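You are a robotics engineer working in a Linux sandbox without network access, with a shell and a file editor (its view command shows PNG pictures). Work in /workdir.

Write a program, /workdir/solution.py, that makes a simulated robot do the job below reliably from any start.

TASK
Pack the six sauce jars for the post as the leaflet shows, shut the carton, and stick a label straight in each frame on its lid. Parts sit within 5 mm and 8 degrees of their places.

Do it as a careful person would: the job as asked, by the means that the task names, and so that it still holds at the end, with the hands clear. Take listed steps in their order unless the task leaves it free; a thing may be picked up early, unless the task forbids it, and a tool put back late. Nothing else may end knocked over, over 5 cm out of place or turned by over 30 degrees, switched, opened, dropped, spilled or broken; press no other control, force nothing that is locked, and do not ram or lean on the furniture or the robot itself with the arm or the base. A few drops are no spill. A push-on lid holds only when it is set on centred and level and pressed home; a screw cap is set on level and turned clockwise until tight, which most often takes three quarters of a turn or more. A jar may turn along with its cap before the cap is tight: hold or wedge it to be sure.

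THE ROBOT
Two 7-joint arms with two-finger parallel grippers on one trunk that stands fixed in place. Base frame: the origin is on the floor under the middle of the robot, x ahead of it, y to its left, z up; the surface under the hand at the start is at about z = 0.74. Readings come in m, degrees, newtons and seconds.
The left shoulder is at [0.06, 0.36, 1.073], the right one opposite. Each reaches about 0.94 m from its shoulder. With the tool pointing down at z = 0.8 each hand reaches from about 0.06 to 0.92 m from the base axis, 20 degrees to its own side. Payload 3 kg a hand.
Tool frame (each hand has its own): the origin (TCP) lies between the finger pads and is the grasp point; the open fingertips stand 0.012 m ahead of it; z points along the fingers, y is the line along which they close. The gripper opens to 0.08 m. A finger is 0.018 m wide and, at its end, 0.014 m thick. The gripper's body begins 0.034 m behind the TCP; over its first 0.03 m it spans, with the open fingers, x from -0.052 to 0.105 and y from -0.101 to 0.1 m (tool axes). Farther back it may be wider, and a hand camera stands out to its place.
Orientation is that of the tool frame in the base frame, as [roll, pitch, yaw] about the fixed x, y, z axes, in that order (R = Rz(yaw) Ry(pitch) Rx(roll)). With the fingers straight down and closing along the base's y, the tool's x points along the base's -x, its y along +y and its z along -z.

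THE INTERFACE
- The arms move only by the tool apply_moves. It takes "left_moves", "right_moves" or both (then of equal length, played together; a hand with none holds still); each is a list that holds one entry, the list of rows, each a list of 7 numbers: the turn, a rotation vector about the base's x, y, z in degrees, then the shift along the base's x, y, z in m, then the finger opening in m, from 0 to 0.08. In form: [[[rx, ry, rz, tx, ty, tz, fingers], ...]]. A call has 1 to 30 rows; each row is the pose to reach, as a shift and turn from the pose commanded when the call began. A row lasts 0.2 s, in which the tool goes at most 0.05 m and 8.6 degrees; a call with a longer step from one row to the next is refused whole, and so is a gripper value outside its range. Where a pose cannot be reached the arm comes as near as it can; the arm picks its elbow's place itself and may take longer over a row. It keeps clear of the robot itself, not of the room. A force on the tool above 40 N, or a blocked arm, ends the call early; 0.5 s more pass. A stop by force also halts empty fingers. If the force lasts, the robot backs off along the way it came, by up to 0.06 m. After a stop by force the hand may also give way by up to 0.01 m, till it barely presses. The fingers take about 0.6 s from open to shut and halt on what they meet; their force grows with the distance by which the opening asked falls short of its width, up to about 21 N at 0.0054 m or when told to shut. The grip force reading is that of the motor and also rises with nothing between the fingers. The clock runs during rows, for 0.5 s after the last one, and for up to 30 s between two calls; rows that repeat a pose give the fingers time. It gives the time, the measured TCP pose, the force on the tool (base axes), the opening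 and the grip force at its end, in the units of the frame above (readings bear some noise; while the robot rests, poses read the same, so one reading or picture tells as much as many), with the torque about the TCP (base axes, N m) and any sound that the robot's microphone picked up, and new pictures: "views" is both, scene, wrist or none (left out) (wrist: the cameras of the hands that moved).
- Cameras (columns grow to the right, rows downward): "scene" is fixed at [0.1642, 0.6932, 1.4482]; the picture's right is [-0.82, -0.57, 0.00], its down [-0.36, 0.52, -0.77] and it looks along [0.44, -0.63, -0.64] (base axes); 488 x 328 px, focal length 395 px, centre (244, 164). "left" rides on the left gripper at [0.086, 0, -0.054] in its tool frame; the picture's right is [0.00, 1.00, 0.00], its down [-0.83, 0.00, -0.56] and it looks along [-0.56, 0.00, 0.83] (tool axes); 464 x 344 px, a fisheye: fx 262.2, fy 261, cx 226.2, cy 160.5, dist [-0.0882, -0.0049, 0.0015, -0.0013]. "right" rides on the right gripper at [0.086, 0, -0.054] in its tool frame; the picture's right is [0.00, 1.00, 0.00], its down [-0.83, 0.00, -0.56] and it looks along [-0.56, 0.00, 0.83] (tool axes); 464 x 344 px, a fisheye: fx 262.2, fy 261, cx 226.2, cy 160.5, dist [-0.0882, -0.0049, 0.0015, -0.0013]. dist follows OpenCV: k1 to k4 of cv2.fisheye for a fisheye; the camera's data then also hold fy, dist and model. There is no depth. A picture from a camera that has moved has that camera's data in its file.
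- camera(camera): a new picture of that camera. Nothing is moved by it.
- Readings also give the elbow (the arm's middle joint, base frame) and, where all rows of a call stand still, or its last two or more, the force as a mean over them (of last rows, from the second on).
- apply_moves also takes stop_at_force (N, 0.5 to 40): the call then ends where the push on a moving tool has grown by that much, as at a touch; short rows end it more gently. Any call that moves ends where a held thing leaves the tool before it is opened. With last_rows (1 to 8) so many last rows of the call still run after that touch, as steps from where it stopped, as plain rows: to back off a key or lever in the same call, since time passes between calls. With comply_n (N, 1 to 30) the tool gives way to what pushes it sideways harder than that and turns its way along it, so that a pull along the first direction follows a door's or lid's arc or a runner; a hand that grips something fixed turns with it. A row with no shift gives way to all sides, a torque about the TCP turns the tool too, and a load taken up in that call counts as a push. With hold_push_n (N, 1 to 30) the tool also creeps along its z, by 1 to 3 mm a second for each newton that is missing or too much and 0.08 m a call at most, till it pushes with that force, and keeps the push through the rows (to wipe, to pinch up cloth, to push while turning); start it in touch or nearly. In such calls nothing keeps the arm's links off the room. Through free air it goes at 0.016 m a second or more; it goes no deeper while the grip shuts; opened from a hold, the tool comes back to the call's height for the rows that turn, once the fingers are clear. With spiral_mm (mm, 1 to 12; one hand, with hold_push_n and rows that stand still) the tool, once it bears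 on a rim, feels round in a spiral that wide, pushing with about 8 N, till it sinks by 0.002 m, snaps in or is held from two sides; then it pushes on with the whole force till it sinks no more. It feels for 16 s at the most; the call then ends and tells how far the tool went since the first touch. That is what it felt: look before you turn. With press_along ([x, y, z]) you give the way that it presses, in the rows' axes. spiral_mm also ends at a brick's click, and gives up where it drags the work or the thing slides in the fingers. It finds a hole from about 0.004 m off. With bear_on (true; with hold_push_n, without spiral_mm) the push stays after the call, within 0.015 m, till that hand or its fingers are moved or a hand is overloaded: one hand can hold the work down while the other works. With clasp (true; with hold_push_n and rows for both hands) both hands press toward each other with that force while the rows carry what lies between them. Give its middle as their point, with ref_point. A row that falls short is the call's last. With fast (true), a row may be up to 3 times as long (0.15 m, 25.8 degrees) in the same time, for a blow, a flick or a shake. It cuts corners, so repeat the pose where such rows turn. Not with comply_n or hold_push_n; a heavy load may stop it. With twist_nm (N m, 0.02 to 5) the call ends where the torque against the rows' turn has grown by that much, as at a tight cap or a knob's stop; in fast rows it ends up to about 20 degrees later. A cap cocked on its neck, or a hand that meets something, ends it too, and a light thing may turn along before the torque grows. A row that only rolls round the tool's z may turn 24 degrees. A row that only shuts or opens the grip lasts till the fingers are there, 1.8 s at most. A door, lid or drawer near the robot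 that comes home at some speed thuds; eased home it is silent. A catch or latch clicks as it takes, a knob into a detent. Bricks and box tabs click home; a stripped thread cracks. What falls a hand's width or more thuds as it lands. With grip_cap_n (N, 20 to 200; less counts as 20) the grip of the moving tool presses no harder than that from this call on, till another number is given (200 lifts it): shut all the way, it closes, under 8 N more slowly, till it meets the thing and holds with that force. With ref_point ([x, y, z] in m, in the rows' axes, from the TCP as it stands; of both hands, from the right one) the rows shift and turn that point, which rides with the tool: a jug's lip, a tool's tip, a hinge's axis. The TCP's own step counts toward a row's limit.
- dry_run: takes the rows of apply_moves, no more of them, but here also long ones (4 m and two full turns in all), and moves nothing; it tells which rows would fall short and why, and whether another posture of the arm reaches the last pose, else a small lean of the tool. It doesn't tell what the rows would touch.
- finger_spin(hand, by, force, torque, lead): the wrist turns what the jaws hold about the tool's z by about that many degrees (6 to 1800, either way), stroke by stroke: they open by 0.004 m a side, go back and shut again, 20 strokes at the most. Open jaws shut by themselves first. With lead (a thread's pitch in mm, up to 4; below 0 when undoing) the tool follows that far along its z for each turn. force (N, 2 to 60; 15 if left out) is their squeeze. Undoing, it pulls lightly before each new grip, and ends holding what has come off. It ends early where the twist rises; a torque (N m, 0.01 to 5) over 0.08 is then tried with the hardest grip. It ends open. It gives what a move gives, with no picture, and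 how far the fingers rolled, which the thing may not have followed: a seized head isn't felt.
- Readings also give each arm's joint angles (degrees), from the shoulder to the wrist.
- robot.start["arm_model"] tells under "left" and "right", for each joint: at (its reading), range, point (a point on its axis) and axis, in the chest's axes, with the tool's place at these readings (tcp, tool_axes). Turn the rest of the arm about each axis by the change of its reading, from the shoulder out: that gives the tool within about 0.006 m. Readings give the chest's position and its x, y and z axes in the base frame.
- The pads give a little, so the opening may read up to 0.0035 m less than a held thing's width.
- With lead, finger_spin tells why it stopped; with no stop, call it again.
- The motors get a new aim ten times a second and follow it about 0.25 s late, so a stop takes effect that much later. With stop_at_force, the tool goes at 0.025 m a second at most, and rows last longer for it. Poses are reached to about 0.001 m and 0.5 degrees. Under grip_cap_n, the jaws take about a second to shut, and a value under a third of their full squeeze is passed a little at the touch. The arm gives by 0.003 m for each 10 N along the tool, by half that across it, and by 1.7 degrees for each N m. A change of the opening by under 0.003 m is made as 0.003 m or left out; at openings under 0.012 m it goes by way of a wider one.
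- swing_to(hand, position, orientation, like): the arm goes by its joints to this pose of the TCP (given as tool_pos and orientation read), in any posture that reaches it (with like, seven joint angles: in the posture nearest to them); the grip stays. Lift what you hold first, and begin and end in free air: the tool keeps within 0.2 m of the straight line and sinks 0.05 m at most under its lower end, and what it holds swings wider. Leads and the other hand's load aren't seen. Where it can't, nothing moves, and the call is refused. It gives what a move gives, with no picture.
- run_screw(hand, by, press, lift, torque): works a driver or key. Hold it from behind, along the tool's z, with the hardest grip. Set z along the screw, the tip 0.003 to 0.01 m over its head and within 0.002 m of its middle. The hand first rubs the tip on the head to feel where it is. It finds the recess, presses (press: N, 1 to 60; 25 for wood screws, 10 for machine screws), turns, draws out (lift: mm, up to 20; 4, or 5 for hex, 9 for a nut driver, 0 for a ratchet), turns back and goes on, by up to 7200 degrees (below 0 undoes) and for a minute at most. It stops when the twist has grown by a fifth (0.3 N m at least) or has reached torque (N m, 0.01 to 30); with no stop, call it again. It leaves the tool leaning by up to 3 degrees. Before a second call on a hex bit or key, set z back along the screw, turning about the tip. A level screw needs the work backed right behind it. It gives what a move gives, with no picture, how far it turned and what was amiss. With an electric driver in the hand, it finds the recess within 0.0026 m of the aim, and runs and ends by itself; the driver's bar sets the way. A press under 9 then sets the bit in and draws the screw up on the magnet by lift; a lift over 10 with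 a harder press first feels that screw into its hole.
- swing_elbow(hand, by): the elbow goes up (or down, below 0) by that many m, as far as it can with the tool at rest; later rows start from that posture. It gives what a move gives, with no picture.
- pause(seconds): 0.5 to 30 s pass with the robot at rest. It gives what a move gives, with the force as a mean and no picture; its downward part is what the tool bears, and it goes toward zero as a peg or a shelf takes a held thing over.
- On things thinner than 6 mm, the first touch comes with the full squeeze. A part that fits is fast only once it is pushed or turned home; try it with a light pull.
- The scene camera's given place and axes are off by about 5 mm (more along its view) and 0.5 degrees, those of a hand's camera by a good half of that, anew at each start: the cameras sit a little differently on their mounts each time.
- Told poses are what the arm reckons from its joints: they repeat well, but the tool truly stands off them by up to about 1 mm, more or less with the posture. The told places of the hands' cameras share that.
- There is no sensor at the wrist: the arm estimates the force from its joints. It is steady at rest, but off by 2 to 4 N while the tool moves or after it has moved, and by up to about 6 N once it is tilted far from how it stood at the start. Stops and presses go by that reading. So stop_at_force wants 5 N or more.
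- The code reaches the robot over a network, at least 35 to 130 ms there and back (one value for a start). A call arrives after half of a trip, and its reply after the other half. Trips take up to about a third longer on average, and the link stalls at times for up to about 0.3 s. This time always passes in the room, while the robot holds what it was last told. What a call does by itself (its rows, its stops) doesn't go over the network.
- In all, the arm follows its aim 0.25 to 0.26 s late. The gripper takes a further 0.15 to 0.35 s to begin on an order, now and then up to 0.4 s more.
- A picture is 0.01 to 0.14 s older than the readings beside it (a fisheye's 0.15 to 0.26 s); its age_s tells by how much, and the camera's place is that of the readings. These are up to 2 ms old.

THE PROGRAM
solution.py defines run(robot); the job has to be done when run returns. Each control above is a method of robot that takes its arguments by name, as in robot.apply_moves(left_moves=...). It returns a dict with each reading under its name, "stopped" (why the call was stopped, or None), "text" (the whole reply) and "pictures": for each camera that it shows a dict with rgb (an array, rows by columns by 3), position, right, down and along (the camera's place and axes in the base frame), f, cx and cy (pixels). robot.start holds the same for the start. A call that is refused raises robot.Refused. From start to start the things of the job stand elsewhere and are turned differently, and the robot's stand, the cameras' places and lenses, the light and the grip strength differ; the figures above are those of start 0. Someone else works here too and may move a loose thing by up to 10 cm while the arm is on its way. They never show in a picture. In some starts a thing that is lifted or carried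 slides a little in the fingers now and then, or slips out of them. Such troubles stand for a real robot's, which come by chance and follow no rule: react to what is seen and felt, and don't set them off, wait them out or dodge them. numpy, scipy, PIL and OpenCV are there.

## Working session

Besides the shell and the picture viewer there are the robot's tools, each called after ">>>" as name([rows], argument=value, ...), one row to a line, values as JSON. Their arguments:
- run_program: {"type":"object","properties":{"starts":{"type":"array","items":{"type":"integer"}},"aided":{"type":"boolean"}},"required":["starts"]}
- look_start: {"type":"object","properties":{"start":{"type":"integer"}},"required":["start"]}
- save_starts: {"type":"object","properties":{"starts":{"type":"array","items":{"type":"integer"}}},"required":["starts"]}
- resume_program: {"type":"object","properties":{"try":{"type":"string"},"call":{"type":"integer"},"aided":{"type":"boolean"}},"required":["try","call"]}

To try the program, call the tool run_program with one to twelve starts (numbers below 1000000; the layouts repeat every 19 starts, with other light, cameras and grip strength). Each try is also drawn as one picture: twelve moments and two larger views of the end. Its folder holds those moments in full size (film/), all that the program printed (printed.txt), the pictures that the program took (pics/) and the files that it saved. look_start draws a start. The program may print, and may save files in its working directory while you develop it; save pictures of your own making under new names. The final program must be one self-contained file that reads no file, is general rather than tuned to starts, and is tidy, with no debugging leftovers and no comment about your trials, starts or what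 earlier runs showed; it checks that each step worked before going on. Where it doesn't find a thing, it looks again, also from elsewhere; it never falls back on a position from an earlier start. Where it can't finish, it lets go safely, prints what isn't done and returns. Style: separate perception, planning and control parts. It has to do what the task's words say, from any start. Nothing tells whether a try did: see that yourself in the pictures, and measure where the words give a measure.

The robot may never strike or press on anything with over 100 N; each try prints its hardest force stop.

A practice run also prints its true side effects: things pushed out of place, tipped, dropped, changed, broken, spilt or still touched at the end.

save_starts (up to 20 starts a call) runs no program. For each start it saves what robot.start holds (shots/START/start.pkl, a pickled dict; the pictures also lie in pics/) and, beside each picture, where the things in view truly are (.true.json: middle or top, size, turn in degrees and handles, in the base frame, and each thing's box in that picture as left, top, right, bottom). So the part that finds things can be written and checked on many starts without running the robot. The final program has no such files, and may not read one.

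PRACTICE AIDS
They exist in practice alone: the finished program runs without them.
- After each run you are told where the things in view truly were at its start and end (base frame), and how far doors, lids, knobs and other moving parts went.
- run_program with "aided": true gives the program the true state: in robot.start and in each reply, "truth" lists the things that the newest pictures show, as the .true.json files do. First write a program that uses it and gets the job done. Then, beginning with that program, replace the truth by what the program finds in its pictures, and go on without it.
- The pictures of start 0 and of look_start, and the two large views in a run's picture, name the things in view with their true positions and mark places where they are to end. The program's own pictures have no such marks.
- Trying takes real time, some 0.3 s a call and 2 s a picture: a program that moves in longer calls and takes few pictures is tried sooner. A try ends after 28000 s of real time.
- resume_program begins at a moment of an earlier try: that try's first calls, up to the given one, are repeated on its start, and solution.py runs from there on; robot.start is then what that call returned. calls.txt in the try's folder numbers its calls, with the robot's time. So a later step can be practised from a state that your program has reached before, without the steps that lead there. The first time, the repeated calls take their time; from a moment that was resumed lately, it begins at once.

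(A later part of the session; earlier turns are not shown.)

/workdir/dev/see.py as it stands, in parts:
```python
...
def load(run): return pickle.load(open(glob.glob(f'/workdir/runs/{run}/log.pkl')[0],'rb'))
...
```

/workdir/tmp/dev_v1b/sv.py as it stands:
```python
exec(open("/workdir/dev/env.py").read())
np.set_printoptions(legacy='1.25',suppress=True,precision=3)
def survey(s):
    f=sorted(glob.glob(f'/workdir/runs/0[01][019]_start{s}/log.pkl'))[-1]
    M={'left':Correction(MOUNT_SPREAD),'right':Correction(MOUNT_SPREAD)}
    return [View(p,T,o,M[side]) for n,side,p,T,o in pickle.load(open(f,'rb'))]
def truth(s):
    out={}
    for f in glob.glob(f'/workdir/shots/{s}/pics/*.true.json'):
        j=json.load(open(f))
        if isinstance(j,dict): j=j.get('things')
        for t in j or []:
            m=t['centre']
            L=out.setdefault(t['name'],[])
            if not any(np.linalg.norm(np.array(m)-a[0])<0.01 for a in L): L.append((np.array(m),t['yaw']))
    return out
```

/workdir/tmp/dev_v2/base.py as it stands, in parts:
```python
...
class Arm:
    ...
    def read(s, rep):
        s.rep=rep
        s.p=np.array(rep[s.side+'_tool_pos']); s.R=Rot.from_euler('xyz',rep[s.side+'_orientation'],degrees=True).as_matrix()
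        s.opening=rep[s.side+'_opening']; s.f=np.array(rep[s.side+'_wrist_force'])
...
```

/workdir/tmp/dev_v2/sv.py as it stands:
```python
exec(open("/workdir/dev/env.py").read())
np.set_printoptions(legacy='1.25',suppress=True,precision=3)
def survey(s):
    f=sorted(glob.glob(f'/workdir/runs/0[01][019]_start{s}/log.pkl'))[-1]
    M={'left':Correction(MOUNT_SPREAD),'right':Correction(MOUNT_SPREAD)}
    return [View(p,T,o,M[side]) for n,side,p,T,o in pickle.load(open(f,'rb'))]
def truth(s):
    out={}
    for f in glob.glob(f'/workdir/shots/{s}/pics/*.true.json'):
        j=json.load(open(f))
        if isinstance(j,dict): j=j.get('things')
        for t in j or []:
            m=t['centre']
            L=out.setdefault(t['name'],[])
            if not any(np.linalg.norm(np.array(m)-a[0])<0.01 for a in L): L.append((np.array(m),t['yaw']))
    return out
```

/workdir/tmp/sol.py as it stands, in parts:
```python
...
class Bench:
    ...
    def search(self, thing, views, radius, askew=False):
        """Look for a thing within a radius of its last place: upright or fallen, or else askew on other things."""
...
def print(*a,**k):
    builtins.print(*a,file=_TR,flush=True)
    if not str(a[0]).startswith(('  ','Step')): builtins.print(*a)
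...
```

```bash
cd /workdir; cat dev/p2b_bench.py; cat dev/tail.py; cat dev/tr.sh dev/ev.sh; ls runs | tail -30
```

```text
# ---------------------------------------------------------------------------
# Perception 3: what stands where
# ---------------------------------------------------------------------------

class Setback(Exception):
    """A step went wrong in a way that another try may mend."""


class Unfinished(Exception):
    """The job cannot be finished."""


SURE = 0.55             # share of a thing's marks that must lie on edges for it to count as seen
SURE_IN_HAND = 0.4      # less will do for a thing that the fingers feel
FEW_MARKS = 12
WIDE_FIT = (12, 8, 5, 3, 2, 1.5, 1.5)
PINCHED, ASKEW = spread(3, 0.4, 3, 0.3, 3, 0.4), spread(30, 30, 30, 20, 20, 20)
PERCHES = BENCH + np.array([0, 15, 32, 53, 66, 84]) * MM    # heights at which others may catch a falling thing
LEANS = [shift(z=25 * MM) @ turn(axis, 25) @ shift(z=-25 * MM) for axis in (0 * X, X, Y, -X, -Y)]
FOOTPRINTS = {LID: (110, 80), CARTON: (110, 80), SLEEVE: (27, 27), JAR: (25, 25), LONG: (92, 12), SHORT: (61, 12)}


def is_seen(thing):
    return thing.support >= (SURE_IN_HAND if thing.held_look else SURE) and thing.marks_seen >= FEW_MARKS


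def facing_away(pose):
    """Of a pose and its half turn, the one whose y axis points away from the robot or to its right."""
    return pose if abs(wrap(yaw_of(pose) + 110)) < 90 else pose @ turn(Z, 180)


def hand_as_thing(tool, opening):
    """A hand that blocks the other camera's sight."""
    shape = Shape("hand", 360)
    shape.boxes = hand_blocks(opening) + [(np.array([80, 0, -70]) * MM, np.array([30, 20, 32]) * MM)]
    return Thing(shape, tool)


class Bench:
    """The things in their last seen poses. A packed thing keeps its pose in the parcel's frame."""

    CENSUS = (LID, 1), (CARTON, 1), (PAD, 1), (RACK, 1), (FEEDER, 1), (LEAFLET, 1), (SLEEVE, 6), (JAR, 6)

    def __init__(self):
        self.things, self.packed = [], {}
        self.parcel = None      # the carton, and its lid once it is shut
        self.spots = []         # where parts stood, and may stand again

    def one(self, shape):
        return next(thing for thing in self.things if thing.shape is shape)

    def loose(self, shape):
        return [thing for thing in self.things if thing.shape is shape and thing not in self.packed]

    def besides(self, *excluded):
        return [thing for thing in self.things if thing not in excluded]

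    def layout(self):
        return np.array([thing.pose for thing in self.things])

    def differs_from(self, layout):
        """Whether any thing has been shifted or turned by more than a fit may err."""
        change = np.abs(self.layout() - layout)
        return change[:, :3, 3].max() > 3 * MM or change[:, :3, :3].max() > 0.04

    def mark_packed(self, thing):
        if thing.shape is LID:
            self.things, self.packed, self.parcel = self.besides(self.parcel, *self.packed), {}, thing
        else:
            self.packed[thing] = inverse(self.parcel.pose) @ thing.pose

    def _accept(self, thing, before):
        """Keep a newly fitted pose if the pictures bear it out; returns whether they do."""
        if not is_seen(thing):
            thing.pose = before
        elif thing in self.packed:
            self.mark_packed(thing)
        for part, offset in self.packed.items():
            part.pose = self.parcel.pose @ offset
        return is_seen(thing)

    def note_fall(self, thing, source):
        """Guess where a thing that slipped came to rest: back at its source, or on the bench below it."""
        near = flat_distance(thing.pose, source) < 0.03
        thing.pose = source if near else upright(*thing.place[:2], BENCH, yaw_of(thing.pose))

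    def taken(self, place, seeker=None):
        """Whether a place lies within a thing that is already known."""
        for thing in self.besides(seeker, *(self.packed if seeker is self.parcel else ())):
            local = apply(inverse(thing.pose), place)
            if (np.abs(local[:2]) < np.array(FOOTPRINTS.get(thing.shape, 0)) * MM).all():
                if -15 * MM < local[2] < thing.shape.height - 10 * MM:
                    return True
        return False

    def _best_matches(self, survey, shape, pattern, z, count, seeker=None, askew=False):
        """Things of a shape where a pattern of hues fits best, ranked by hues and edges together."""
        found = [(score, pose) for score, pose in survey.candidates(pattern, z, count + 30)
                 if not self.taken(pose[:3, 3], seeker)][:count + 2]
        ranked, others = [], self.besides(seeker)
        for score, pose in found:
            guesses = [Thing(shape, pose @ lean @ guess) for lean in LEANS[:None if askew else 1]
                       for guess in pattern.guesses]
            for keep in (4, 2, 1) if askew else (1,):
                for thing in guesses:
                    how = (ASKEW, others, WIDE_FIT) if askew else (in_own_axes(ON_BENCH, thing.pose), others)
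                    fit([thing], survey.views, *how)
                guesses = sorted(guesses, key=lambda thing: -thing.merit)[:keep]
            ranked.append((score + 0.5 * guesses[0].support, guesses[0]))
        return [thing for _, thing in sorted(ranked, key=lambda pair: -pair[0])[:count]]

    def take_stock(self, views):
        """Find everything in pictures of the whole bench; returns the things that remain doubtful."""
        self.things = []
        survey = Survey(views, *BENCH_AREA)
        for shape, count in self.CENSUS:
            if shape is LEAFLET:
                self.things.append(Thing(shape, survey.candidates(shape, BENCH, 1, np.arange(-150.0, -29, 3))[0][1]))
            else:
                self.things += self._best_matches(survey, shape, shape, BENCH, count)
            if shape is PAD:
                fit(self.things, views, mounts=list({view.mount: None for view in views}))
                survey = Survey(views, *BENCH_AREA)
        doubtful = [thing for thing in self.things if thing.shape is not LEAFLET and not is_seen(thing)]
        self.parcel = self.one(CARTON)
        for thing in self.parcel, self.one(LID):
            thing.pose = facing_away(thing.pose)
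        self.spots = [thing.pose for thing in self.things if thing.shape in (PAD, SLEEVE, JAR)]
        for holder, slots in (RACK, RACK_SLOTS), (FEEDER, FEEDER_SPOTS):
            self.things += [Thing(shape, self.one(holder).pose @ shift(*np.array(offset) * MM))
                            for shape, offset in slots]
        return doubtful

    def confirm(self, thing, views):
        """Refine a thing's pose; if the pictures do not bear it out, leave it as it was."""
        before = thing.pose
        guesses = [shift(x * MM, y * MM) @ before for x, y in itertools.product((0, -4, 4, -8, 8), repeat=2)]
        fit_from(guesses, [thing], views, in_own_axes(ON_BENCH, before), self.things)
        return self._accept(thing, before)

    def search(self, thing, views, radius, askew=False):
        """Look for a thing within a radius of its last place: upright or fallen, or else askew on other things."""
        shape, before, middle = thing.shape, thing.pose, thing.place[:2]
        survey = Survey(views, np.maximum(middle - radius, BENCH_AREA[0]), np.minimum(middle + radius, BENCH_AREA[1]))
        matches = [match for pattern in (shape, shape.fallen) if pattern for z in (PERCHES if askew else [thing.level])
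                   for match in self._best_matches(survey, shape, pattern, z, 1, thing, askew)
                   if is_seen(match) and not self.taken(match.middle, thing)]
        if not matches:
            return False
        match = max(matches, key=lambda match: match.merit)
        flipped = shape.period == 180 and match.pose[:3, 0] @ before[:3, 0] < 0     # its front stays its front
        thing.pose = match.pose @ turn(Z, 180 * flipped)
        thing.support, thing.marks_seen = match.support, match.marks_seen
        return self._accept(thing, before)

    def fit_pair(self, thing, base, views, guesses, freedom):
        """Fit a thing together with what it goes into; returns whether the thing is seen."""
        before = thing.pose, base.pose
        fit_from(guesses, [thing, base], views, [freedom, spread(3, 3, 0, 0, 0, 2)], self.things)
        self._accept(base, before[1])
        return self._accept(thing, before[0])

    def fit_held(self, thing, base, views, tool, pinch, slides=(0, 3, 6, 9)):
        """A held thing can only slide and swing between the finger pads, from the pose in which it was pinched."""
        x, _, z, _, swing, _ = twist_of(inverse(tool) @ thing.pose @ inverse(pinch))
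        guesses = [tool @ shift(x + along * MM, 0, z + out * MM) @ turn(Y, np.degrees(swing) + more) @ pinch
                   for out, along, more in itertools.product(slides, (0, -4, 4), (0, -3, 3, -7, 7, -12, 12))]
        return self.fit_pair(thing, base, views, guesses, in_own_axes(PINCHED, pinch))

    def fit_seated(self, thing, base, views):
        """A thing that was let go at its seat may stand higher there, or be caught by one end."""
        half, heights = thing.shape.hull[:, 0].max(), (0, 4, 9, 15, 22, 32)
        guesses = [thing.pose @ shift(z=(left + right) / 2 * MM) @ turn(Y, np.degrees((left - right) * MM / 2 / half))
                   for left, right in itertools.product(heights, heights)]
        return self.fit_pair(thing, base, views, guesses, spread(2, 2, 1.5, 1.5, 1.5, 1.5))

    def review(self, views, place):
        """Refine the loose things round a place; returns those that are gone from the pictures."""
        missing = []
        for thing in self.besides(*self.packed):
            if thing.shape in (CARTON, LID, PAD, SLEEVE, JAR) and 0 < np.linalg.norm(thing.place - place) < 0.2:
                if not self.confirm(thing, views) and thing.marks_seen > 40 and thing.support < 0.3:
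                    missing.append(thing)
        return missing


# ---- development logging ----
import pickle, time, sys, warnings
warnings.simplefilter('ignore')
import builtins
_TR=open('trace.txt','w')
def print(*a,**k):
    builtins.print(*a,file=_TR,flush=True)
    if not str(a[0]).startswith(('  ','Step')): builtins.print(*a)
_LOG=[]; _T={'t':0.0,'truth':{}}
def _desc(T):
    e=Rotation.from_matrix(T[:3,:3]).as_euler('xyz',degrees=True)
    return '[%.1f %.1f %.1f | %.1f %.1f %.1f]'%(*(T[:3,3]*1000),*e)
def _caller(n=2):
    f=sys._getframe(n); out=[]
    while f and len(out)<3:
        if not f.f_code.co_name.startswith(('_','<')): out.append(f.f_code.co_name)
        f=f.f_back
    return '<'.join(out)
_play0=Arm._play
def _play(self,poses,openings,**kw):
    rb=self.robot; box={}
    class R:
        Refused=rb.Refused
        def apply_moves(s,**k):
            box['r']=rb.apply_moves(**k); _T['n']=_T.get('n',0)+1; return box['r']
    self.robot=R()
    try: _play0(self,poses,openings,**kw)
    finally:
        self.robot=rb
        if 'r' in box:
            r=box['r']; s=self.side; _T['t']=r['t']
            extra=[l[:170] for l in r['text'].split('\n') if l and not l.startswith(('left_','right_','t:','chest','stops so far','truth','left joints allow','right joints allow'))]
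            print(f"  #{_T['n']} t{r['t']} {s[0]} {_caller()} n{len(poses)} {_desc(self.pose)} e{np.round((self.pose[:3,3]-poses[-1][:3,3])*1000,1).tolist()} F{r[s+'_wrist_force']} op{self.opening} gf{self.squeeze} el{np.round(self.joints).astype(int).tolist()} {extra or ''}")
Arm._play=_play
_look0=Arm.look
def _look(self):
    r=self.robot.camera(camera=self.side); _T['n']=_T.get('n',0)+1
    v=View(r['pictures'][self.side],self.pose,self.opening,self.mount); v.index=len(_LOG)
    P=_T.get('packer')
    _LOG.append((_caller(),self.side,r['pictures'][self.side],self.pose,self.opening,self.mount.pose.copy(),[(t.shape.name,t.pose.copy(),None if not t.held_look else np.abs(t.look.points[:,1]).max()/np.abs(t.shape.points[:,1]).max()) for t in P.bench.things],r.get('truth')))
    if r.get('truth'): _T['truth']=r['truth']
    print(f"  #{_T['n']} PIC {v.index} {self.side[0]} {_caller()}")
    return v
Arm.look=_look
def _true(thing):
    name={'carton':'jar carton','lid':'carton lid'}.get(thing.shape.name,thing.shape.name)
    c=[t for t in _T['truth'] or [] if t['name']==name and 'centre' in t and len(thing.shape.hull)]
    if not c: return ''
    mid=apply(thing.pose,[0,0,{'lid':0.051}.get(thing.shape.name,thing.shape.hull[:,2].max()/2)])
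    t=min(c,key=lambda t:np.linalg.norm(np.array(t['centre'])-mid))
    return ' TRUE-est %s yaw %.1f'%(np.round((np.array(t['centre'])-mid)*1000,1).tolist(),wrap(t.get('yaw',0)-yaw_of(thing.pose),180) if thing.shape.period else 0)
def _wrap(name):
    f=getattr(Bench,name)
    def g(self,thing,*a,**k):
        before=thing.pose.copy(); r=f(self,thing,*a,**k)
        if _caller().startswith('review') and r and flat_distance(before,thing.pose)<0.005: return r
        for t in [thing]+([a[0]] if name=='fit_pair' else []):
            print(f"    {name} {t.shape.name} -> {r} sup {t.support:.2f}/{t.marks_seen} {_desc(t.pose)}"+(f" moved {_desc(inverse(before)@t.pose)}" if t is thing else '')+_true(t))
        return r
    setattr(Bench,name,g)
for _n in ('confirm','search','fit_pair'): _wrap(_n)
_misfit0=misfit
def misfit(shape,pose,wanted):
    r=_misfit0(shape,pose,wanted); print(f"    misfit {shape.name} {_caller()} aside {r[0]*1000:.1f} high {r[1]*1000:.1f} lean {r[2]:.1f} {_desc(inverse(wanted)@pose)}"); return r
_init0=Hands.__init__
def _init(self,*a): _init0(self,*a); _T['packer']=self
Hands.__init__=_init
_cal0=Hands.calibrate
def _cal(self,side):
    if side=='right':
        for t in self.bench.things: print('    stock',t.shape.name,f'{t.support:.2f}',_desc(t.pose))
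    _cal0(self,side); print('    mount',side,_desc(self.arms[side].mount.pose),self.bench.one(PAD).support)
Hands.calibrate=_cal
def _state(P):
    th=P.bench.things
    return dict(things=[(t.shape.name,t.pose,t.level) for t in th],packed={th.index(t):o for t,o in P.bench.packed.items()},spots=P.bench.spots,
                arms={s:(a.mount.pose,a.aim,a.asked) for s,a in P.arms.items()},busy=P.busy.side)
_STATES={}
def _mark(cls,name):
    f=getattr(cls,name)
    def g(self,*a,**k):
        _STATES[_T.get('n',0)]=(name,a[0].name,_state(self.hands)); print(f"  STATE after call {_T.get('n',0)}: {name} {a[0].name}")
        return f(self,*a,**k)
    setattr(cls,name,g)
_mark(Packer,'pack_one'); _mark(Labeller,'stick')
_held0=Bench.fit_held
def _held(self,thing,base,views,tool,pinch,*a):
    r=_held0(self,thing,base,views,tool,pinch,*a); print(f"    slide {thing.shape.name} {_desc(inverse(tool)@thing.pose@inverse(pinch))}"); return r
Bench.fit_held=_held
_run0=run
def run(robot):
    np.set_printoptions(legacy='1.25',suppress=True)
    try: _run0(robot)
    except Exception:
        import traceback; print(traceback.format_exc()[-900:])
    finally: pickle.dump(_LOG,open('log.pkl','wb')); pickle.dump(_STATES,open('states.pkl','wb')); print('cpu',time.process_time())
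#!/bin/bash
# tr.sh RUN FROM TO : trace lines from call FROM to call TO, shortened
awk -v a=$2 -v b=$3 '{ if (match($0,/^  #[0-9]+/)) n=substr($0,4,RLENGTH-3)+0; if (n>=a && n<=b) print }' /workdir/runs/$1/trace.txt | sed -E 's/ el\[[^]]*\]//; s/, /,/g; s/^ +//; s/<pack(<steps)?//; s/move<//; s/move_fingers<//; s/-0\.0([] ,])/0\1/g; s/([[ ,])0\.0([] ,])/\10\2/g; s/-?1(79\.[7-9]|80\.0) /180 /; s/ -> None//; s/foam pad/pad/; s/ divider//; s/net sleeve/sleeve/; s/sauce jar/jar/' | grep -v "^#[0-9]* PIC.* watch" | cut -c1-${4:-190}
#!/bin/bash
# ev.sh RUN PATTERN before after [width] [max]
grep -m${6:-9} -B$3 -A$4 "$2" /workdir/runs/$1/trace.txt | sed -E 's/ el\[[^]]*\]//; s/, /,/g; s/^ +//; s/move<//; s/-0\.0([] ,])/0\1/g; s/([[ ,])0\.0([] ,])/\10\2/g; s/-?1(79\.[7-9]|80\.0) /180 /; s/foam pad/pad/; s/ divider//; s/net sleeve/sleeve/; s/sauce jar/jar/; s/out of reach,approached as far as the arm can/OOR/; s/the commanded pose is now the measured one//' | cut -c1-${5:-230}
040_start111
040_start113
040_start115
040_start116
040_start118
041_start118
042_start118
043_start113
044_start113
045_start111
046_start133
046_start135
046_start136
046_start138
046_start139
046_start141
046_start143
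046_start145
046_start147
046_start150
047_start152
047_start153
047_start155
047_start157
047_start159
047_start161
047_start163
047_start165
047_start167
047_start169
```

```bash
cd /workdir; grep -h "slide .*label" runs/04[067]_start*/trace.txt | wc -l; for r in runs/04[067]_start*; do echo "$(basename $r): $(grep 'slide .*label' $r/trace.txt | sed -E 's/ +slide //; s/ label//' | tr '\n' ' ') || $(grep -A1 'PIC.*press_on' $r/trace.txt | grep -c .)"; done; grep "confirm .*label" runs/047_start169/trace.txt | cut -c1-220
```

```text
42
040_start100: address [-1.1 0.0 -5.7 | -0.0 0.4 -0.0] fragile [1.7 -0.0 -0.9 | 0.0 -0.3 -0.0]  || 14
040_start102: address [-1.7 0.0 -0.9 | -0.0 0.4 0.0] fragile [-0.8 0.0 -3.1 | 0.0 -0.2 -0.0]  || 11
040_start103: address [-2.3 -0.0 0.2 | 0.0 -0.0 -0.2] fragile [-0.2 -0.0 -0.6 | 0.0 -0.7 -0.1]  || 11
040_start104: address [-0.7 0.0 -6.5 | -0.0 -1.0 -0.1] fragile [-1.4 0.0 -0.2 | 0.0 0.2 -0.0]  || 11
040_start107: address [-0.6 -0.0 0.0 | 0.0 -0.5 -0.2] fragile [-1.9 0.0 -7.0 | 0.0 0.8 -0.1]  || 11
040_start108: address [-1.2 -0.0 0.6 | 0.0 0.4 -0.1] fragile [-0.1 0.0 -0.3 | 0.0 -0.1 -0.2]  || 11
040_start109: address [-1.7 0.0 -0.4 | 0.1 1.2 -0.1] fragile [-1.3 0.2 -7.2 | 0.0 1.1 -0.1]  || 11
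040_start111:  || 0
040_start113: address [-1.4 -0.0 -0.0 | 0.0 0.1 -0.1] fragile [-0.7 -0.0 -0.7 | -0.0 -0.3 -0.1]  || 11
040_start115: address [1.1 0.0 0.4 | -0.1 -0.7 0.1] fragile [0.0 0.0 -1.1 | -0.0 1.1 -0.0]  || 11
040_start116: address [-0.4 -0.0 0.1 | 0.0 0.1 -0.2] fragile [-0.7 0.0 -1.3 | 0.0 0.3 -0.0]  || 11
040_start118: address [0.3 -0.0 -0.7 | -0.0 -0.3 -0.1] fragile [1.0 -0.0 -0.5 | 0.1 -0.5 -0.1]  || 11
046_start133:  || 0
046_start135:  || 0
046_start136:  || 0
046_start138: address [-2.3 0.0 0.4 | 0.0 1.5 0.0] fragile [-1.0 0.0 -1.3 | 0.0 0.5 -0.0]  || 11
046_start139:  || 0
046_start141: address [-1.4 0.0 1.0 | 0.0 0.5 -0.0] fragile [0.5 0.0 -6.7 | -0.0 -2.0 0.0]  || 11
046_start143:  || 0
046_start145:  || 0
046_start147: address [-0.9 0.0 -2.2 | 0.0 -0.4 -0.1] fragile [-1.1 0.0 0.3 | 0.1 0.6 -0.1]  || 11
046_start150:  || 0
047_start152: address [-0.4 0.0 0.2 | -0.0 -1.2 -0.0] fragile [-0.6 -0.0 0.6 | 0.0 1.1 -0.1]  || 11
047_start153: address [-0.7 -0.0 0.1 | -0.1 -0.6 0.1] fragile [-1.5 -0.1 -1.1 | 0.0 0.9 -0.1]  || 11
047_start155:  || 0
047_start157: address [-1.1 0.0 0.4 | 0.1 0.3 -0.1] fragile [-0.8 0.0 -6.2 | 0.0 0.4 -0.0]  || 11
047_start159:  || 0
047_start161: address [-1.6 0.1 -6.9 | 0.0 -0.6 -0.1] fragile [-0.8 0.0 -0.4 | 0.1 -0.3 -0.1]  || 11
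047_start163: address [-1.7 0.0 -1.1 | 0.1 0.6 -0.1] fragile [-0.7 0.0 -1.6 | 0.0 -0.5 0.0]  || 11
047_start165: address [0.7 0.0 -3.3 | -0.0 -1.0 -0.0] fragile [-1.5 0.1 -5.6 | 0.0 -0.9 -0.0]  || 11
047_start167:  || 0
047_start169: address [-0.9 0.1 -7.7 | 0.0 -0.4 -0.1] fragile [-1.0 0.1 -8.5 | -0.0 0.6 -0.0]  || 17
    confirm address label -> True sup 0.97/72 [724.8 387.4 826.0 | 0.0 0.0 -87.0] moved [-3.5 3.1 0.0 | 0.0 -0.0 -0.1]
    confirm address label -> True sup 1.00/127 [604.8 63.8 831.2 | 0.0 -0.0 -80.1] moved [-1.1 -1.9 0.0 | 0.0 -0.0 -0.1]
    confirm fragile label -> True sup 1.00/72 [729.2 307.0 826.0 | 0.0 0.0 -86.6] moved [-2.9 3.2 0.0 | 0.0 -0.0 0.3]
    confirm fragile label -> True sup 1.00/144 [633.2 -43.4 831.2 | 0.0 -0.0 -80.9] moved [-1.1 9.0 0.0 | 0.0 -0.0 -0.1]
    confirm fragile label -> True sup 1.00/144 [633.3 -44.0 831.2 | 0.0 -0.0 -80.8] moved [-1.1 9.0 0.0 | 0.0 0.0 -0.1]
```

```bash
cd /workdir; n=$(grep "STATE.*stick fragile" runs/047_start169/trace.txt | sed -E 's/.*call ([0-9]+).*/\1/'); echo $n; dev/tr.sh 047_start169 $n 9999 210
```

```text
588
confirm lid -> True sup 0.82/252 [616.4 8.9 764.0 | 0 0 -79.9] moved [-0.3 0.2 0 | 0 0 0]
confirm address label -> True sup 1.00/127 [604.8 63.8 831.2 | 0 0 -80.1] moved [-1.1 -1.9 0 | 0 0 -0.1]
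Step: the fragile label.
STATE after call 588: stick fragile label
#589 t1351.0 r travel<use n14 [419.4 -460.1 1039.2 | 180 -0.2 179.8] e[-0.6,-0.1,-0.8] F[-1.7,1.3,0.1] op0.0798 gf0.0 
#590 t1353.8 l travel<approach n11 [693.1 302.3 882.9 | 155.1 0.3 92.9] e[-0.2,0.2,-0.1] F[1.7,-0.7,-0.2] op0.044 gf0.1 
#591 PIC 167 l locate<approach<peel
confirm fragile label -> True sup 1.00/72 [729.2 307.0 826.0 | 0 0.0 -86.6] moved [-2.9 3.2 0 | 0 0 0.3]
#592 t1358.0 l pinch_tab<peel n17 [708.9 305.5 833.1 | 154.8 -0.2 93.4] e[0.6,-0.2,0.1] F[0.8,1.4,-0.3] op0.044 gf0.2 
#593 t1361.3 l pinch_tab<peel n13 [721.6 307.0 854.9 | 154.8 -0.2 93.4] e[0,0.5,0] F[1.6,1.1,-1.1] op0.044 gf0.0 
#594 t1362.9 l set_fingers<pinch_tab<peel n3 [719.5 306.2 853.7 | 154.8 -0.2 93.4] e[0.2,-0.2,-0.2] F[2.6,1.1,-1.2] op0.038 gf0.1 
#595 t1364.5 l set_fingers<pinch_tab<peel n3 [717.4 306.0 853.1 | 154.9 0.1 93.4] e[0.3,-0.2,0.1] F[2.8,1.2,-0.4] op0.031 gf0.0 
#596 t1366.0 l set_fingers<pinch_tab<peel n3 [715.2 305.8 852.3 | 154.9 0.1 93.4] e[0.4,-0.3,0.3] F[3.6,1.2,0.2] op0.025 gf0.1 
#597 t1367.4 l set_fingers<pinch_tab<peel n3 [712.4 305.8 850.5 | 154.9 0 93.4] e[-0.1,-0.2,-0.5] F[3.5,0.7,0.4] op0.019 gf0.0 
#598 t1368.8 l set_fingers<pinch_tab<peel n3 [710.3 305.6 849.6 | 154.9 0 93.4] e[0,-0.2,-0.4] F[2.4,0.9,0.4] op0.013 gf0.0 
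#599 t1370.3 l set_fingers<pinch_tab<peel n3 [708.0 305.7 849.6 | 154.9 0 93.4] e[0,0,0.6] F[2.9,0.2,1.2] op0.006 gf0.0 
#600 t1371.7 l set_fingers<pinch_tab<peel n3 [705.4 305.2 848.6 | 154.9 0 93.4] e[-0.4,-0.4,0.7] F[3.9,0.5,0.7] op0.0004 gf28.3 
#601 t1372.8 l set_fingers<pinch_tab<peel n2 [705.4 305.3 848.5 | 154.9 0 93.4] e[-0.2,-0.2,0.4] F[3.8,0.6,0.8] op0.0004 gf27.7 
#602 t1379.4 l peel<stick n30 [736.7 307.8 925.7 | 155.0 0.1 93.3] e[0.3,0.4,-0.6] F[2.4,0.2,0.1] op0.0004 gf28.2 
#603 t1380.4 l peel<stick n2 [736.7 307.7 926.6 | 155.0 0.1 93.3] e[0.3,0.3,0.3] F[2.8,1.0,-1.0] op0.0004 gf27.9 
#604 t1385.8 l travel<aim n23 [625.6 -45.3 923.0 | 180 0.2 99.8] e[-0.4,-0.1,-0.2] F[0.8,0.5,0.6] op0.0004 gf27.9 
#605 t1387.1 r travel<post_watcher n3 [420.2 -460.3 1039.7 | 180 -0.1 179.9] e[0.2,-0.3,-0.3] F[-0.9,0.7,-0.3] op0.0798 gf0.0 
#606 t1390.3 r travel<post_watcher n13 [458.0 -212.6 1076.1 | 180 21.1 -130.0] e[0.1,0,-0.5] F[-1.7,0.8,0.7] op0.0798 gf0.1 
#607 PIC 168 l views<locate_parcel<aim
confirm lid -> True sup 0.80/240 [616.4 8.7 764.0 | 0 0 -80.0] moved [0.2 -0.1 0 | 0 0 -0.1]
fit_pair fragile label -> True sup 0.94/53 [625.7 -46.0 894.0 | -90.2 0.4 -80.2] moved [0.6 -8.5 0.1 | 0 0 0.6]
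fit_pair lid -> True sup 0.81/240 [616.3 8.7 764.0 | 0 0 -80.0]
slide fragile label [-1.0 0.1 -8.5 | 0 0.6 0]
#609 t1392.7 l lay<stick n6 [641.6 -41.7 912.0 | 160.1 0.6 99.5] e[0,0.1,-0.1] F[1.8,0.8,0] op0.0004 gf28.1 
#610 t1398.5 l lay<stick n26 [608.9 -47.8 855.1 | 160.1 0.5 99.9] e[0.1,-0.2,-0.4] F[0.6,0.7,1.1] op0.0004 gf27.7 
#611 t1401.0 l lay<stick n9 [607.1 -47.7 848.8 | 160.1 0.6 99.8] e[-0.1,0.1,-0.3] F[1.0,-2.0,2.4] op0.0004 gf28.0 
#612 t1401.8 l let_go<stick n1 [607.1 -47.7 848.9 | 160.1 0.5 99.8] e[-0.1,0.1,-0.1] F[0.9,-2.0,2.4] op0.0004 gf27.9 
#613 t1403.4 l set_fingers<let_go<stick n3 [610.9 -47.0 850.4 | 160.1 0.5 99.8] e[0.1,0,-0.3] F[-0.8,-0.8,1.4] op0.0088 gf0.4 
#614 t1404.9 l set_fingers<let_go<stick n3 [619.5 -44.8 853.8 | 160.1 0.5 99.8] e[0.4,0.8,0.1] F[0.4,-1.2,1.1] op0.026 gf0.1 
#615 t1411.2 l let_go<stick n30 [613.5 -46.5 846.0 | -176.4 0.1 100.3] e[-0.1,0.2,5.0] F[0.2,-0.7,1.1] op0.0258 gf0.0 ["stopped in row 29 (left hand): the force on the tool changed by as much as was asked; the 
#616 t1412.5 l let_go<stick n3 [613.6 -46.5 845.8 | -176.5 0.1 100.3] e[0.1,0,1.3] F[-1.0,0.1,4.5] op0.0256 gf0.0 
#617 t1414.5 l set_fingers<let_go<stick n3 [613.2 -46.5 845.8 | -176.9 0.1 100.3] e[1.6,0.4,0.8] F[1.9,0.3,3.1] op0.0302 gf0.5 
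#618 t1415.7 l set_fingers<let_go<stick n3 [610.8 -47.2 846.1 | -176.5 0.3 100.4] e[0.7,-0.1,0.7] F[4.7,-0.1,2.6] op0.0346 gf1.6 
#619 t1417.4 l set_fingers<let_go<stick n3 [609.2 -47.6 846.2 | -176.6 0.1 100.4] e[0.9,-0.1,0.5] F[3.7,-0.3,2.3] op0.0388 gf1.0 
#620 t1419.0 l set_fingers<let_go<stick n3 [607.1 -48.0 846.4 | -176.7 -0.1 100.4] e[0.5,-0.1,0.4] F[4.8,1.1,2.7] op0.0428 gf1.7 
#621 t1420.7 l set_fingers<let_go<stick n3 [605.6 -47.7 846.7 | -176.5 0.1 100.4] e[0.8,0.6,0.5] F[4.6,-0.3,3.2] op0.0468 gf1.4 
#622 t1424.1 l let_go<stick n14 [604.7 -48.2 935.6 | -176.1 0 100.4] e[-0.9,-0.5,-1.1] F[1.6,-0.4,-2.1] op0.0462 gf0.1 
#623 t1425.8 l set_fingers<let_go<stick n2 [604.7 -48.2 935.5 | -176.1 0 100.4] e[-0.6,-0.4,-0.9] F[1.7,-0.5,-2.0] op0.0 gf20.8 
#624 PIC 170 l views<locate_parcel<press_on
confirm lid -> True sup 0.83/260 [615.3 8.3 764.0 | 0 0 -80.6] moved [0.2 -1.0 0 | 0 0 -0.6]
#626 t1428.5 l press_on<stick n8 [649.7 -41.5 852.2 | 180 0.1 99.1] e[-0.9,0.1,-1.0] F[2.8,-1.8,0.1] op0.0 gf20.8 
#627 t1429.9 l press_on<stick n4 [650.1 -41.3 846.4 | 180 0.1 99.1] e[-0.5,0.3,-0.8] F[0.7,1.0,1.5] op0.0 gf20.3 
#628 t1431.6 l press_on<stick n7 [650.2 -41.2 844.7 | 180 0.1 99.1] e[-0.4,0.4,7.5] F[1.2,1.6,1.7] op0.0 gf20.6 ["stopped in row 5 (left hand): the force on the tool changed by as much as was asked; the command
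#629 t1433.1 l press_on<stick n4 [650.5 -42.0 846.9 | 179.5 0 99.6] e[-0.1,-0.4,-0.3] F[0.8,0,0.0] op0.0 gf20.3 
#630 t1435.3 l press_on<stick n8 [624.1 -46.5 846.7 | 179.5 0 99.6] e[-0.1,-0.6,-0.5] F[2.4,-0.5,-0.9] op0.0 gf20.7 
#631 t1436.9 l press_on<stick n7 [624.3 -46.6 844.4 | 180 -0.3 99.6] e[0.1,-0.7,7.2] F[2.4,-1.2,-0.1] op0.0 gf20.3 ["stopped in row 5 (left hand): the force on the tool changed by as much as was asked; the comm
#632 t1438.4 l press_on<stick n4 [624.3 -46.0 847.0 | 180 0.1 99.2] e[0.1,-0.1,-0.2] F[0.4,-0.5,-0.8] op0.0 gf20.4 
#633 t1440.6 l press_on<stick n8 [598.1 -50.0 847.3 | 180 0.1 99.2] e[0.2,0.3,0.1] F[3.4,0,-1.9] op0.0 gf20.7 
#634 t1442.3 l press_on<stick n8 [598.0 -50.0 844.5 | 180 0.1 99.3] e[0.1,0.3,7.3] F[3.2,-1.0,-0.1] op0.0 gf21.0 ["stopped in row 6 (left hand): the force on the tool changed by as much as was asked; the comman
#635 t1443.8 l press_on<stick n4 [597.5 -51.0 846.8 | 180 0.1 99.3] e[-0.4,-0.7,-0.4] F[2.6,0.4,-0.2] op0.0 gf21.0 
#636 t1446.8 l press_on<stick n12 [624.2 -45.7 902.9 | 180 0.1 99.2] e[0,0.2,-0.3] F[1.1,-1.4,-2.5] op0.0 gf20.4 
#637 PIC 172 l views<locate_parcel<press_on
confirm lid -> True sup 0.80/230 [615.7 8.3 764.0 | 0 0 -80.8] moved [0.1 0.3 0 | 0 0 -0.1]
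confirm fragile label -> True sup 1.00/144 [633.2 -43.4 831.2 | 0 0 -80.9] moved [-1.1 9.0 0 | 0 0 -0.1]
#639 PIC 174 l views<locate_parcel<press_on
confirm lid -> True sup 0.80/229 [615.7 8.2 764.0 | 0 0 -80.7] moved [0.2 0 0.0 | 0 0 0]
#641 t1450.0 l press_on<stick n7 [650.3 -41.5 853.0 | 180 0.1 99.3] e[-0.6,0.3,-0.2] F[2.2,-1.4,-0.7] op0.0 gf20.7 
#642 t1451.4 l press_on<stick n4 [650.6 -41.9 847.3 | 180 0.1 99.3] e[-0.3,-0.1,0.1] F[1.9,0.1,-0.7] op0.0 gf20.5 
#643 t1453.2 l press_on<stick n8 [650.9 -41.7 844.7 | 180 0 99.3] e[0,0.1,7.5] F[1.0,-0.7,0.4] op0.0 gf20.5 ["stopped in row 6 (left hand): the force on the tool changed by as much as was asked; the commanded p
#644 t1454.7 l press_on<stick n4 [651.0 -41.7 846.4 | 180 0.1 99.3] e[0.1,0.1,-0.8] F[2.3,-0.1,-1.0] op0.0 gf19.7 
#645 t1456.9 l press_on<stick n8 [625.0 -46.2 847.0 | 180 0 99.3] e[0.4,-0.1,-0.2] F[2.5,0.9,-0.8] op0.0 gf20.4 
#646 t1458.5 l press_on<stick n7 [624.9 -46.3 844.6 | 180 0 99.3] e[0.3,-0.2,7.4] F[1.9,-0.1,0.9] op0.0 gf20.7 ["stopped in row 5 (left hand): the force on the tool changed by as much as was asked; the commande
#647 t1459.9 l press_on<stick n4 [624.4 -45.9 847.1 | 180 -0.1 99.3] e[-0.2,0.2,-0.1] F[0.8,-0.1,-0.3] op0.0 gf20.7 
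#648 t1462.1 l press_on<stick n8 [598.0 -50.0 846.6 | 180 -0.1 99.3] e[-0.2,0.4,-0.6] F[2.2,0.6,-0.1] op0.0 gf20.9 
#649 t1463.8 l press_on<stick n7 [598.1 -50.5 844.1 | 180 -0.1 99.3] e[-0.1,-0.1,6.9] F[0.8,-1.0,1.1] op0.0 gf20.1 ["stopped in row 5 (left hand): the force on the tool changed by as much as was asked; the comm
#650 t1465.3 l press_on<stick n4 [597.6 -50.8 847.0 | 180 0 99.3] e[-0.6,-0.4,-0.2] F[0.6,-0.1,-1.0] op0.0 gf21.4 
#651 t1468.3 l press_on<stick n12 [624.4 -46.2 902.9 | 180 0 99.3] e[-0.2,-0.1,-0.3] F[-0.7,0.4,-0.2] op0.0 gf21.0 
#652 PIC 176 l views<locate_parcel<press_on
confirm lid -> True sup 0.80/229 [615.7 7.8 764.0 | 0 0 -80.8] moved [0.4 -0.1 0 | 0 0 0]
confirm fragile label -> True sup 1.00/144 [633.3 -44.0 831.2 | 0 0 -80.8] moved [-1.1 9.0 0 | 0 0.0 -0.1]
#654 t1472.1 r travel<use n13 [419.7 -460.7 1039.4 | 180 0.1 180.0] e[-0.3,-0.7,-0.6] F[-1.2,0.9,0.1] op0.0798 gf0.0 
#655 t1477.2 l travel<use n22 [420.4 500.1 1040.1 | 180 0 179.9] e[0.4,0.1,0.1] F[0.4,-0.6,-0.7] op0.08 gf0.1 
Not done: the fragile label is not seen straight in its frame.
cpu 248.189671044
```

```bash
cd /workdir; cat > tmp/labstat.py <<'E'
import re,glob,sys
for f in sorted(glob.glob('runs/0[2-9][0-9]_start*/trace.txt')):
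    t=open(f).read().split('\n')
    cur=None
    for i,l in enumerate(t):
        m=re.match(r'\s+slide (\w+) label \[(.*)\|',l)
        if m:
            cur=[f.split('/')[1],m.group(1),m.group(2)]
            # find peel orientation
            for j in range(i,0,-1):
                if ' peel<stick' in t[j] and '<peel' not in t[j]:
                    cur.append(re.search(r' ([lr]) ',t[j]).group(1)); cur.append(re.search(r'\| ([^]]*)\]',t[j]).group(1)); break
            for j in range(i,len(t)):
                if 'move<lay<' in t[j]: last=t[j]
                if 'let_go<' in t[j]: break
            cur.append(re.search(r'\[([^|]*)\|',last).group(1).split()[2]); cur.append(re.search(r' F(\[[^]]*\])',last).group(1)); cur.append('STOP' if 'stopped' in last else '')
        m=re.match(r'\s+confirm (\w+) label.* 83\d\.\d \|.*moved \[(.*)\]',l)
        if m and cur:
            print(*cur,'=>',m.group(2)); cur=None
E
python3 tmp/labstat.py | sort -k5 -n | cut -c1-170 | head -70
```

```text
Traceback (most recent call last):
  File "/workdir/tmp/labstat.py", line 16, in <module>
    cur.append(re.search(r'\[([^|]*)\|',last).group(1).split()[2]); cur.append(re.search(r' F(\[[^]]*\])',last).group(1)); cur.append('STOP' if 'stopped' in last else '')
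               ^^^^^^^^^^^^^^^^^^^^^^^^^^^^^^^^^^^^
AttributeError: 'NoneType' object has no attribute 'group'
```

```bash
cd /workdir; python3 dev/see.py 047_start169 1 168 169 170 171
```

```text
(no output)
```

View /workdir/tmp/a.png

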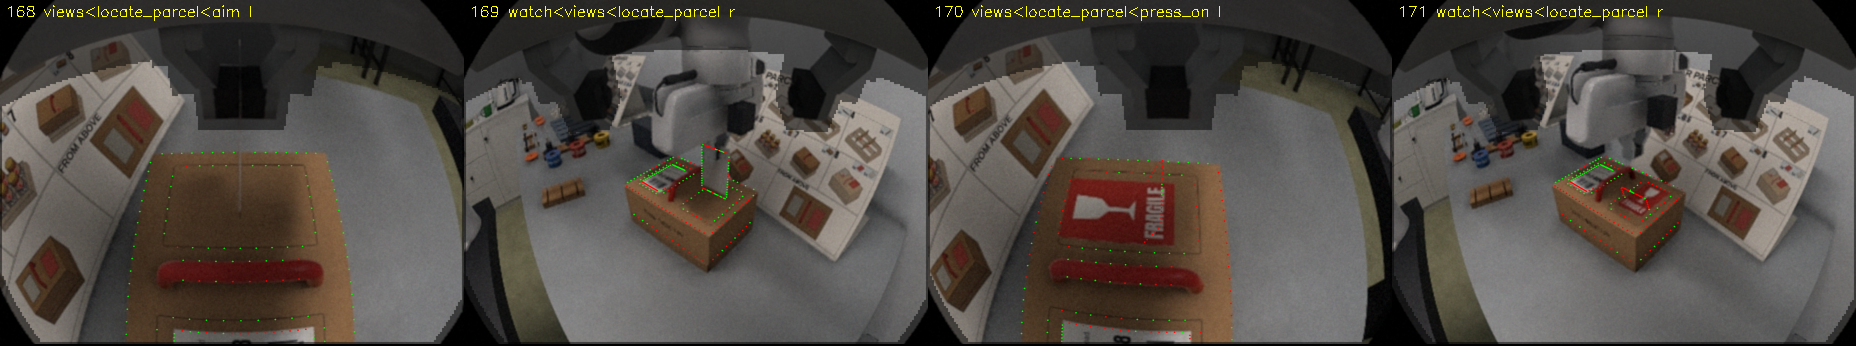

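```bash
cd /workdir; sed -i "s/re.search(r'\\\\\[(\[^|\]\*)\\\\|',last).group(1).split()\[2\]/re.search(r'n\\\\d+ \\\\[([^|]*)\\\\|',last).group(1).split()[2]/" tmp/labstat.py; sed -i "s/if 'move<lay<' in t\[j\]/if 'move<lay<' in t[j] and t[j].startswith('  #')/; s/0\[2-9\]\[0-9\]_start/04[0-9]_start/" tmp/labstat.py; python3 tmp/labstat.py | sort -k5 -n | cut -c1-170 | head -70
```

```text
047_start169 fragile -1.0 0.1 -8.5  848.8 [1.0, -2.0, 2.4]  => -1.1 9.0 0.0 | 0.0 -0.0 -0.1
047_start169 address -0.9 0.1 -7.7  849.1 [3.0, 1.8, 1.9]  => -1.1 -1.9 0.0 | 0.0 -0.0 -0.1
040_start109 fragile -1.3 0.2 -7.2  848.9 [-1.9, 0.5, -0.1]  => 0.7 -0.0 0.0 | -0.0 0.0 -0.0
040_start107 fragile -1.9 0.0 -7.0  849.3 [-1.1, 0.2, 1.0]  => -0.3 1.8 0.0 | 0.0 0.0 -0.0
047_start161 address -1.6 0.1 -6.9  849.2 [-1.5, 0.8, -1.1]  => -1.2 0.8 0.0 | 0.0 -0.0 -0.1
040_start104 address -0.7 0.0 -6.5  848.6 [0.6, 1.7, 2.3]  => 0.0 0.9 0.0 | -0.0 0.0 0.2
047_start157 fragile -0.8 0.0 -6.2  849.4 [-1.0, -1.1, 2.6]  => -0.1 0.3 0.0 | 0.0 0.0 -0.0
040_start100 address -1.1 0.0 -5.7  848.7 [1.8, -0.5, 1.8]  => -1.4 -0.8 0.0 | -0.0 -0.0 0.3
047_start165 fragile -1.5 0.1 -5.6  851.0 [0.4, -0.9, -0.1]  => 0.8 -1.0 0.0 | 0.0 -0.0 0.4
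047_start165 address 0.7 0.0 -3.3  850.5 [0.7, -0.2, 1.2] STOP => 0.3 -1.1 0.0 | 0.0 -0.0 0.9
040_start102 fragile -0.8 0.0 -3.1  851.3 [1.9, 0.9, 6.0]  => 0.1 1.4 0.0 | 0.0 0.0 0.2
046_start147 address -0.9 0.0 -2.2  852.2 [0.1, -1.1, 1.0] STOP => -0.5 1.0 0.0 | 0.0 -0.0 0.4
047_start163 fragile -0.7 0.0 -1.6  853.7 [3.2, -1.8, -0.1] STOP => -1.9 2.8 0.0 | 0.0 -0.0 0.3
040_start116 fragile -0.7 0.0 -1.3  851.8 [-0.2, 3.1, 5.7]  => 1.0 0.6 0.0 | 0.0 -0.0 0.2
046_start138 fragile -1.0 0.0 -1.3  852.3 [4.1, -0.5, 6.4]  => 0.1 1.9 0.0 | 0.0 0.0 -0.1
040_start115 fragile 0.0 0.0 -1.1  853.3 [0.6, 0.2, 1.9] STOP => 0.6 1.7 0.0 | -0.0 -0.0 -0.5
047_start153 fragile -1.5 -0.1 -1.1  852.6 [1.1, -0.9, 1.3] STOP => 0.7 1.3 0.0 | -0.0 0.0 -0.1
047_start163 address -1.7 0.0 -1.1  853.6 [2.4, -2.0, 0.0] STOP => -1.6 1.7 0.0 | 0.0 -0.0 -0.2
040_start100 fragile 1.7 -0.0 -0.9  852.4 [1.0, -0.3, 0.4] STOP => 0.2 -0.0 0.0 | 0.0 -0.0 -0.2
040_start102 address -1.7 0.0 -0.9  853.5 [0.3, -0.4, 2.3] STOP => -0.8 0.9 0.0 | -0.0 -0.0 -0.3
040_start113 fragile -0.7 -0.0 -0.7  852.0 [-0.2, 1.0, 3.4]  => 0.1 1.3 0.0 | 0.0 0.0 0.1
040_start118 address 0.3 -0.0 -0.7  852.4 [1.2, 0.0, 0.0] STOP => 0.1 -1.0 0.0 | -0.0 -0.0 -0.1
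040_start103 fragile -0.2 -0.0 -0.6  852.4 [1.5, 1.6, 3.4]  => -0.0 1.8 0.0 | -0.0 0.0 0.0
040_start118 fragile 1.0 -0.0 -0.5  852.8 [-0.3, -1.2, 0.5] STOP => 1.0 -0.5 0.0 | -0.0 0.0 0.6
040_start109 address -1.7 0.0 -0.4  853.7 [-0.1, 0.8, -0.2] STOP => -0.7 2.0 0.0 | 0.0 -0.0 -0.2
047_start161 fragile -0.8 0.0 -0.4  852.4 [0.7, -0.3, 4.4]  => 0.1 1.4 0.0 | 0.0 0.0 0.2
040_start108 fragile -0.1 0.0 -0.3  855.0 [0.4, 1.7, -1.1] STOP => 0.7 -0.6 0.0 | 0.0 -0.0 0.6
040_start104 fragile -1.4 0.0 -0.2  853.9 [1.1, -0.8, 1.3] STOP => -0.3 1.4 0.0 | 0.0 0.0 -0.1
040_start107 address -0.6 -0.0 0.0  853.3 [0.9, 0.6, 0.8] STOP => -1.2 1.1 0.0 | -0.0 -0.0 -0.3
040_start113 address -1.4 -0.0 -0.0  853.7 [0.6, 0.2, 0.1] STOP => -1.6 0.8 0.0 | -0.0 -0.0 -0.2
040_start116 address -0.4 -0.0 0.1  852.9 [2.6, 0.1, 4.2]  => -0.3 0.8 0.0 | 0.0 -0.0 0.2
047_start153 address -0.7 -0.0 0.1  852.9 [1.3, -2.1, 5.4]  => 0.2 -0.1 0.0 | -0.0 -0.0 0.1
040_start103 address -2.3 -0.0 0.2  853.0 [2.6, 2.1, 5.2]  => -0.9 1.4 0.0 | -0.0 -0.0 -0.8
045_start111 fragile 0.2 -0.0 0.2  855.4 [-2.4, 0.0, 2.0] STOP => -0.2 0.7 0.0 | -0.0 -0.0 0.5
047_start152 address -0.4 0.0 0.2  853.3 [2.5, 1.7, 1.8]  => -0.7 0.4 0.0 | 0.0 -0.0 0.0
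046_start147 fragile -1.1 0.0 0.3  854.3 [-0.8, 0.8, 3.0] STOP => -0.5 0.5 -0.0 | -0.0 0.0 0.1
040_start115 address 1.1 0.0 0.4  853.9 [0.4, 0.9, 1.1] STOP => -0.4 0.4 0.0 | 0.0 -0.0 -0.0
045_start111 address -0.4 -0.0 0.4  853.7 [-1.1, 0.3, 3.1] STOP => -0.6 -0.7 0.0 | -0.0 -0.0 0.4
046_start138 address -2.3 0.0 0.4  854.3 [1.2, 1.4, 1.1] STOP => -1.7 1.3 0.0 | 0.0 -0.0 -0.1
047_start157 address -1.1 0.0 0.4  853.4 [0.4, -0.8, 0.8] STOP => -1.7 0.6 0.0 | 0.0 -0.0 0.3
040_start108 address -1.2 -0.0 0.6  854.7 [0.0, 0.9, -0.6] STOP => -0.6 0.1 0.0 | 0.0 -0.0 0.2
047_start152 fragile -0.6 -0.0 0.6  854.4 [0.9, 1.6, -1.2] STOP => -0.2 0.7 0.0 | 0.0 -0.0 -0.2
046_start141 address -1.4 0.0 1.0  854.8 [-1.2, -0.3, 2.0] STOP => -0.3 0.6 -0.0 | -0.0 0.0 -0.0
```

```bash
cd /workdir; cat dev/see.py; cat > tmp/z.py <<'E'
import pickle,sys,numpy as np,cv2
out=[]
for spec in sys.argv[1:]:
    run,i,x0,y0=spec.split(':')
    L=pickle.load(open(f'runs/{run}/log.pkl','rb'))
    im=L[int(i)][2]['rgb'][int(y0):int(y0)+110,int(x0):int(x0)+110]
    out.append(cv2.resize(im,None,fx=6,fy=6,interpolation=cv2.INTER_CUBIC))
cv2.imwrite('tmp/a.png',np.hstack(out)[:,:,::-1])
E
grep -n "PIC.*watch<views<locate_parcel" runs/047_start169/trace.txt | tail -8; python3 tmp/z.py 047_start169:169:195:115 047_start169:162:195:115
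```

```text
# see.py RUN scale idx...  draws the believed things (as of the next picture when idx ends with +) on logged pictures
exec(open('dev/sv.py').read())
SH={s.name:s for s in (CARTON,PAD,RACK,SLEEVE,JAR,LID,FEEDER,LEAFLET,LONG,SHORT,FRAGILE,ADDRESS)}
def load(run): return pickle.load(open(glob.glob(f'/workdir/runs/{run}/log.pkl')[0],'rb'))
def view_at(L,i):
    n,side,p,T,o,m,ths,tr=L[i]; M=Correction(MOUNT_SPREAD); M.pose=m; return View(p,T,o,M)
def things_at(L,i):
    out=[]
    for n,p,*f in L[i][6]:
        out.append(Thing(SH[n],p.copy()))
        if f and f[0]: out[-1].held_look=SH[n].squeezed(f[0]*(SH[n].soft_width or 1)*MM)
    return out
if __name__=='__main__' and sys.argv[0].endswith('see.py'):
    L=load(sys.argv[1]); sc=float(sys.argv[2]); ims=[]
    for a in sys.argv[3:]:
        i=int(a.rstrip('+-')); v=view_at(L,i); ths=[] if a.endswith('-') else things_at(L,min(i+a.count('+'),len(L)-1))
        im=draw(v,[t for t in ths if len(t.shape.points) and t.shape not in (RACK,FEEDER)],ths,scale=2,crop=False)
        im=cv2.resize(im,None,fx=sc/2,fy=sc/2,interpolation=cv2.INTER_AREA)
        cv2.putText(im,f'{i} {L[i][0]} {L[i][1][0]}',(5,16),0,0.5,(0,255,255),1); ims.append(im)
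    sheet(ims,'tmp/a.png',1900)
955:  #558 PIC 162 r watch<views<locate_parcel
976:  #575 PIC 164 r watch<views<locate_parcel
990:  #588 PIC 166 r watch<views<locate_parcel
1015:  #608 PIC 169 r watch<views<locate_parcel
1036:  #625 PIC 171 r watch<views<locate_parcel
1050:  #638 PIC 173 r watch<views<locate_parcel
1054:  #640 PIC 175 r watch<views<locate_parcel
1068:  #653 PIC 177 r watch<views<locate_parcel
```

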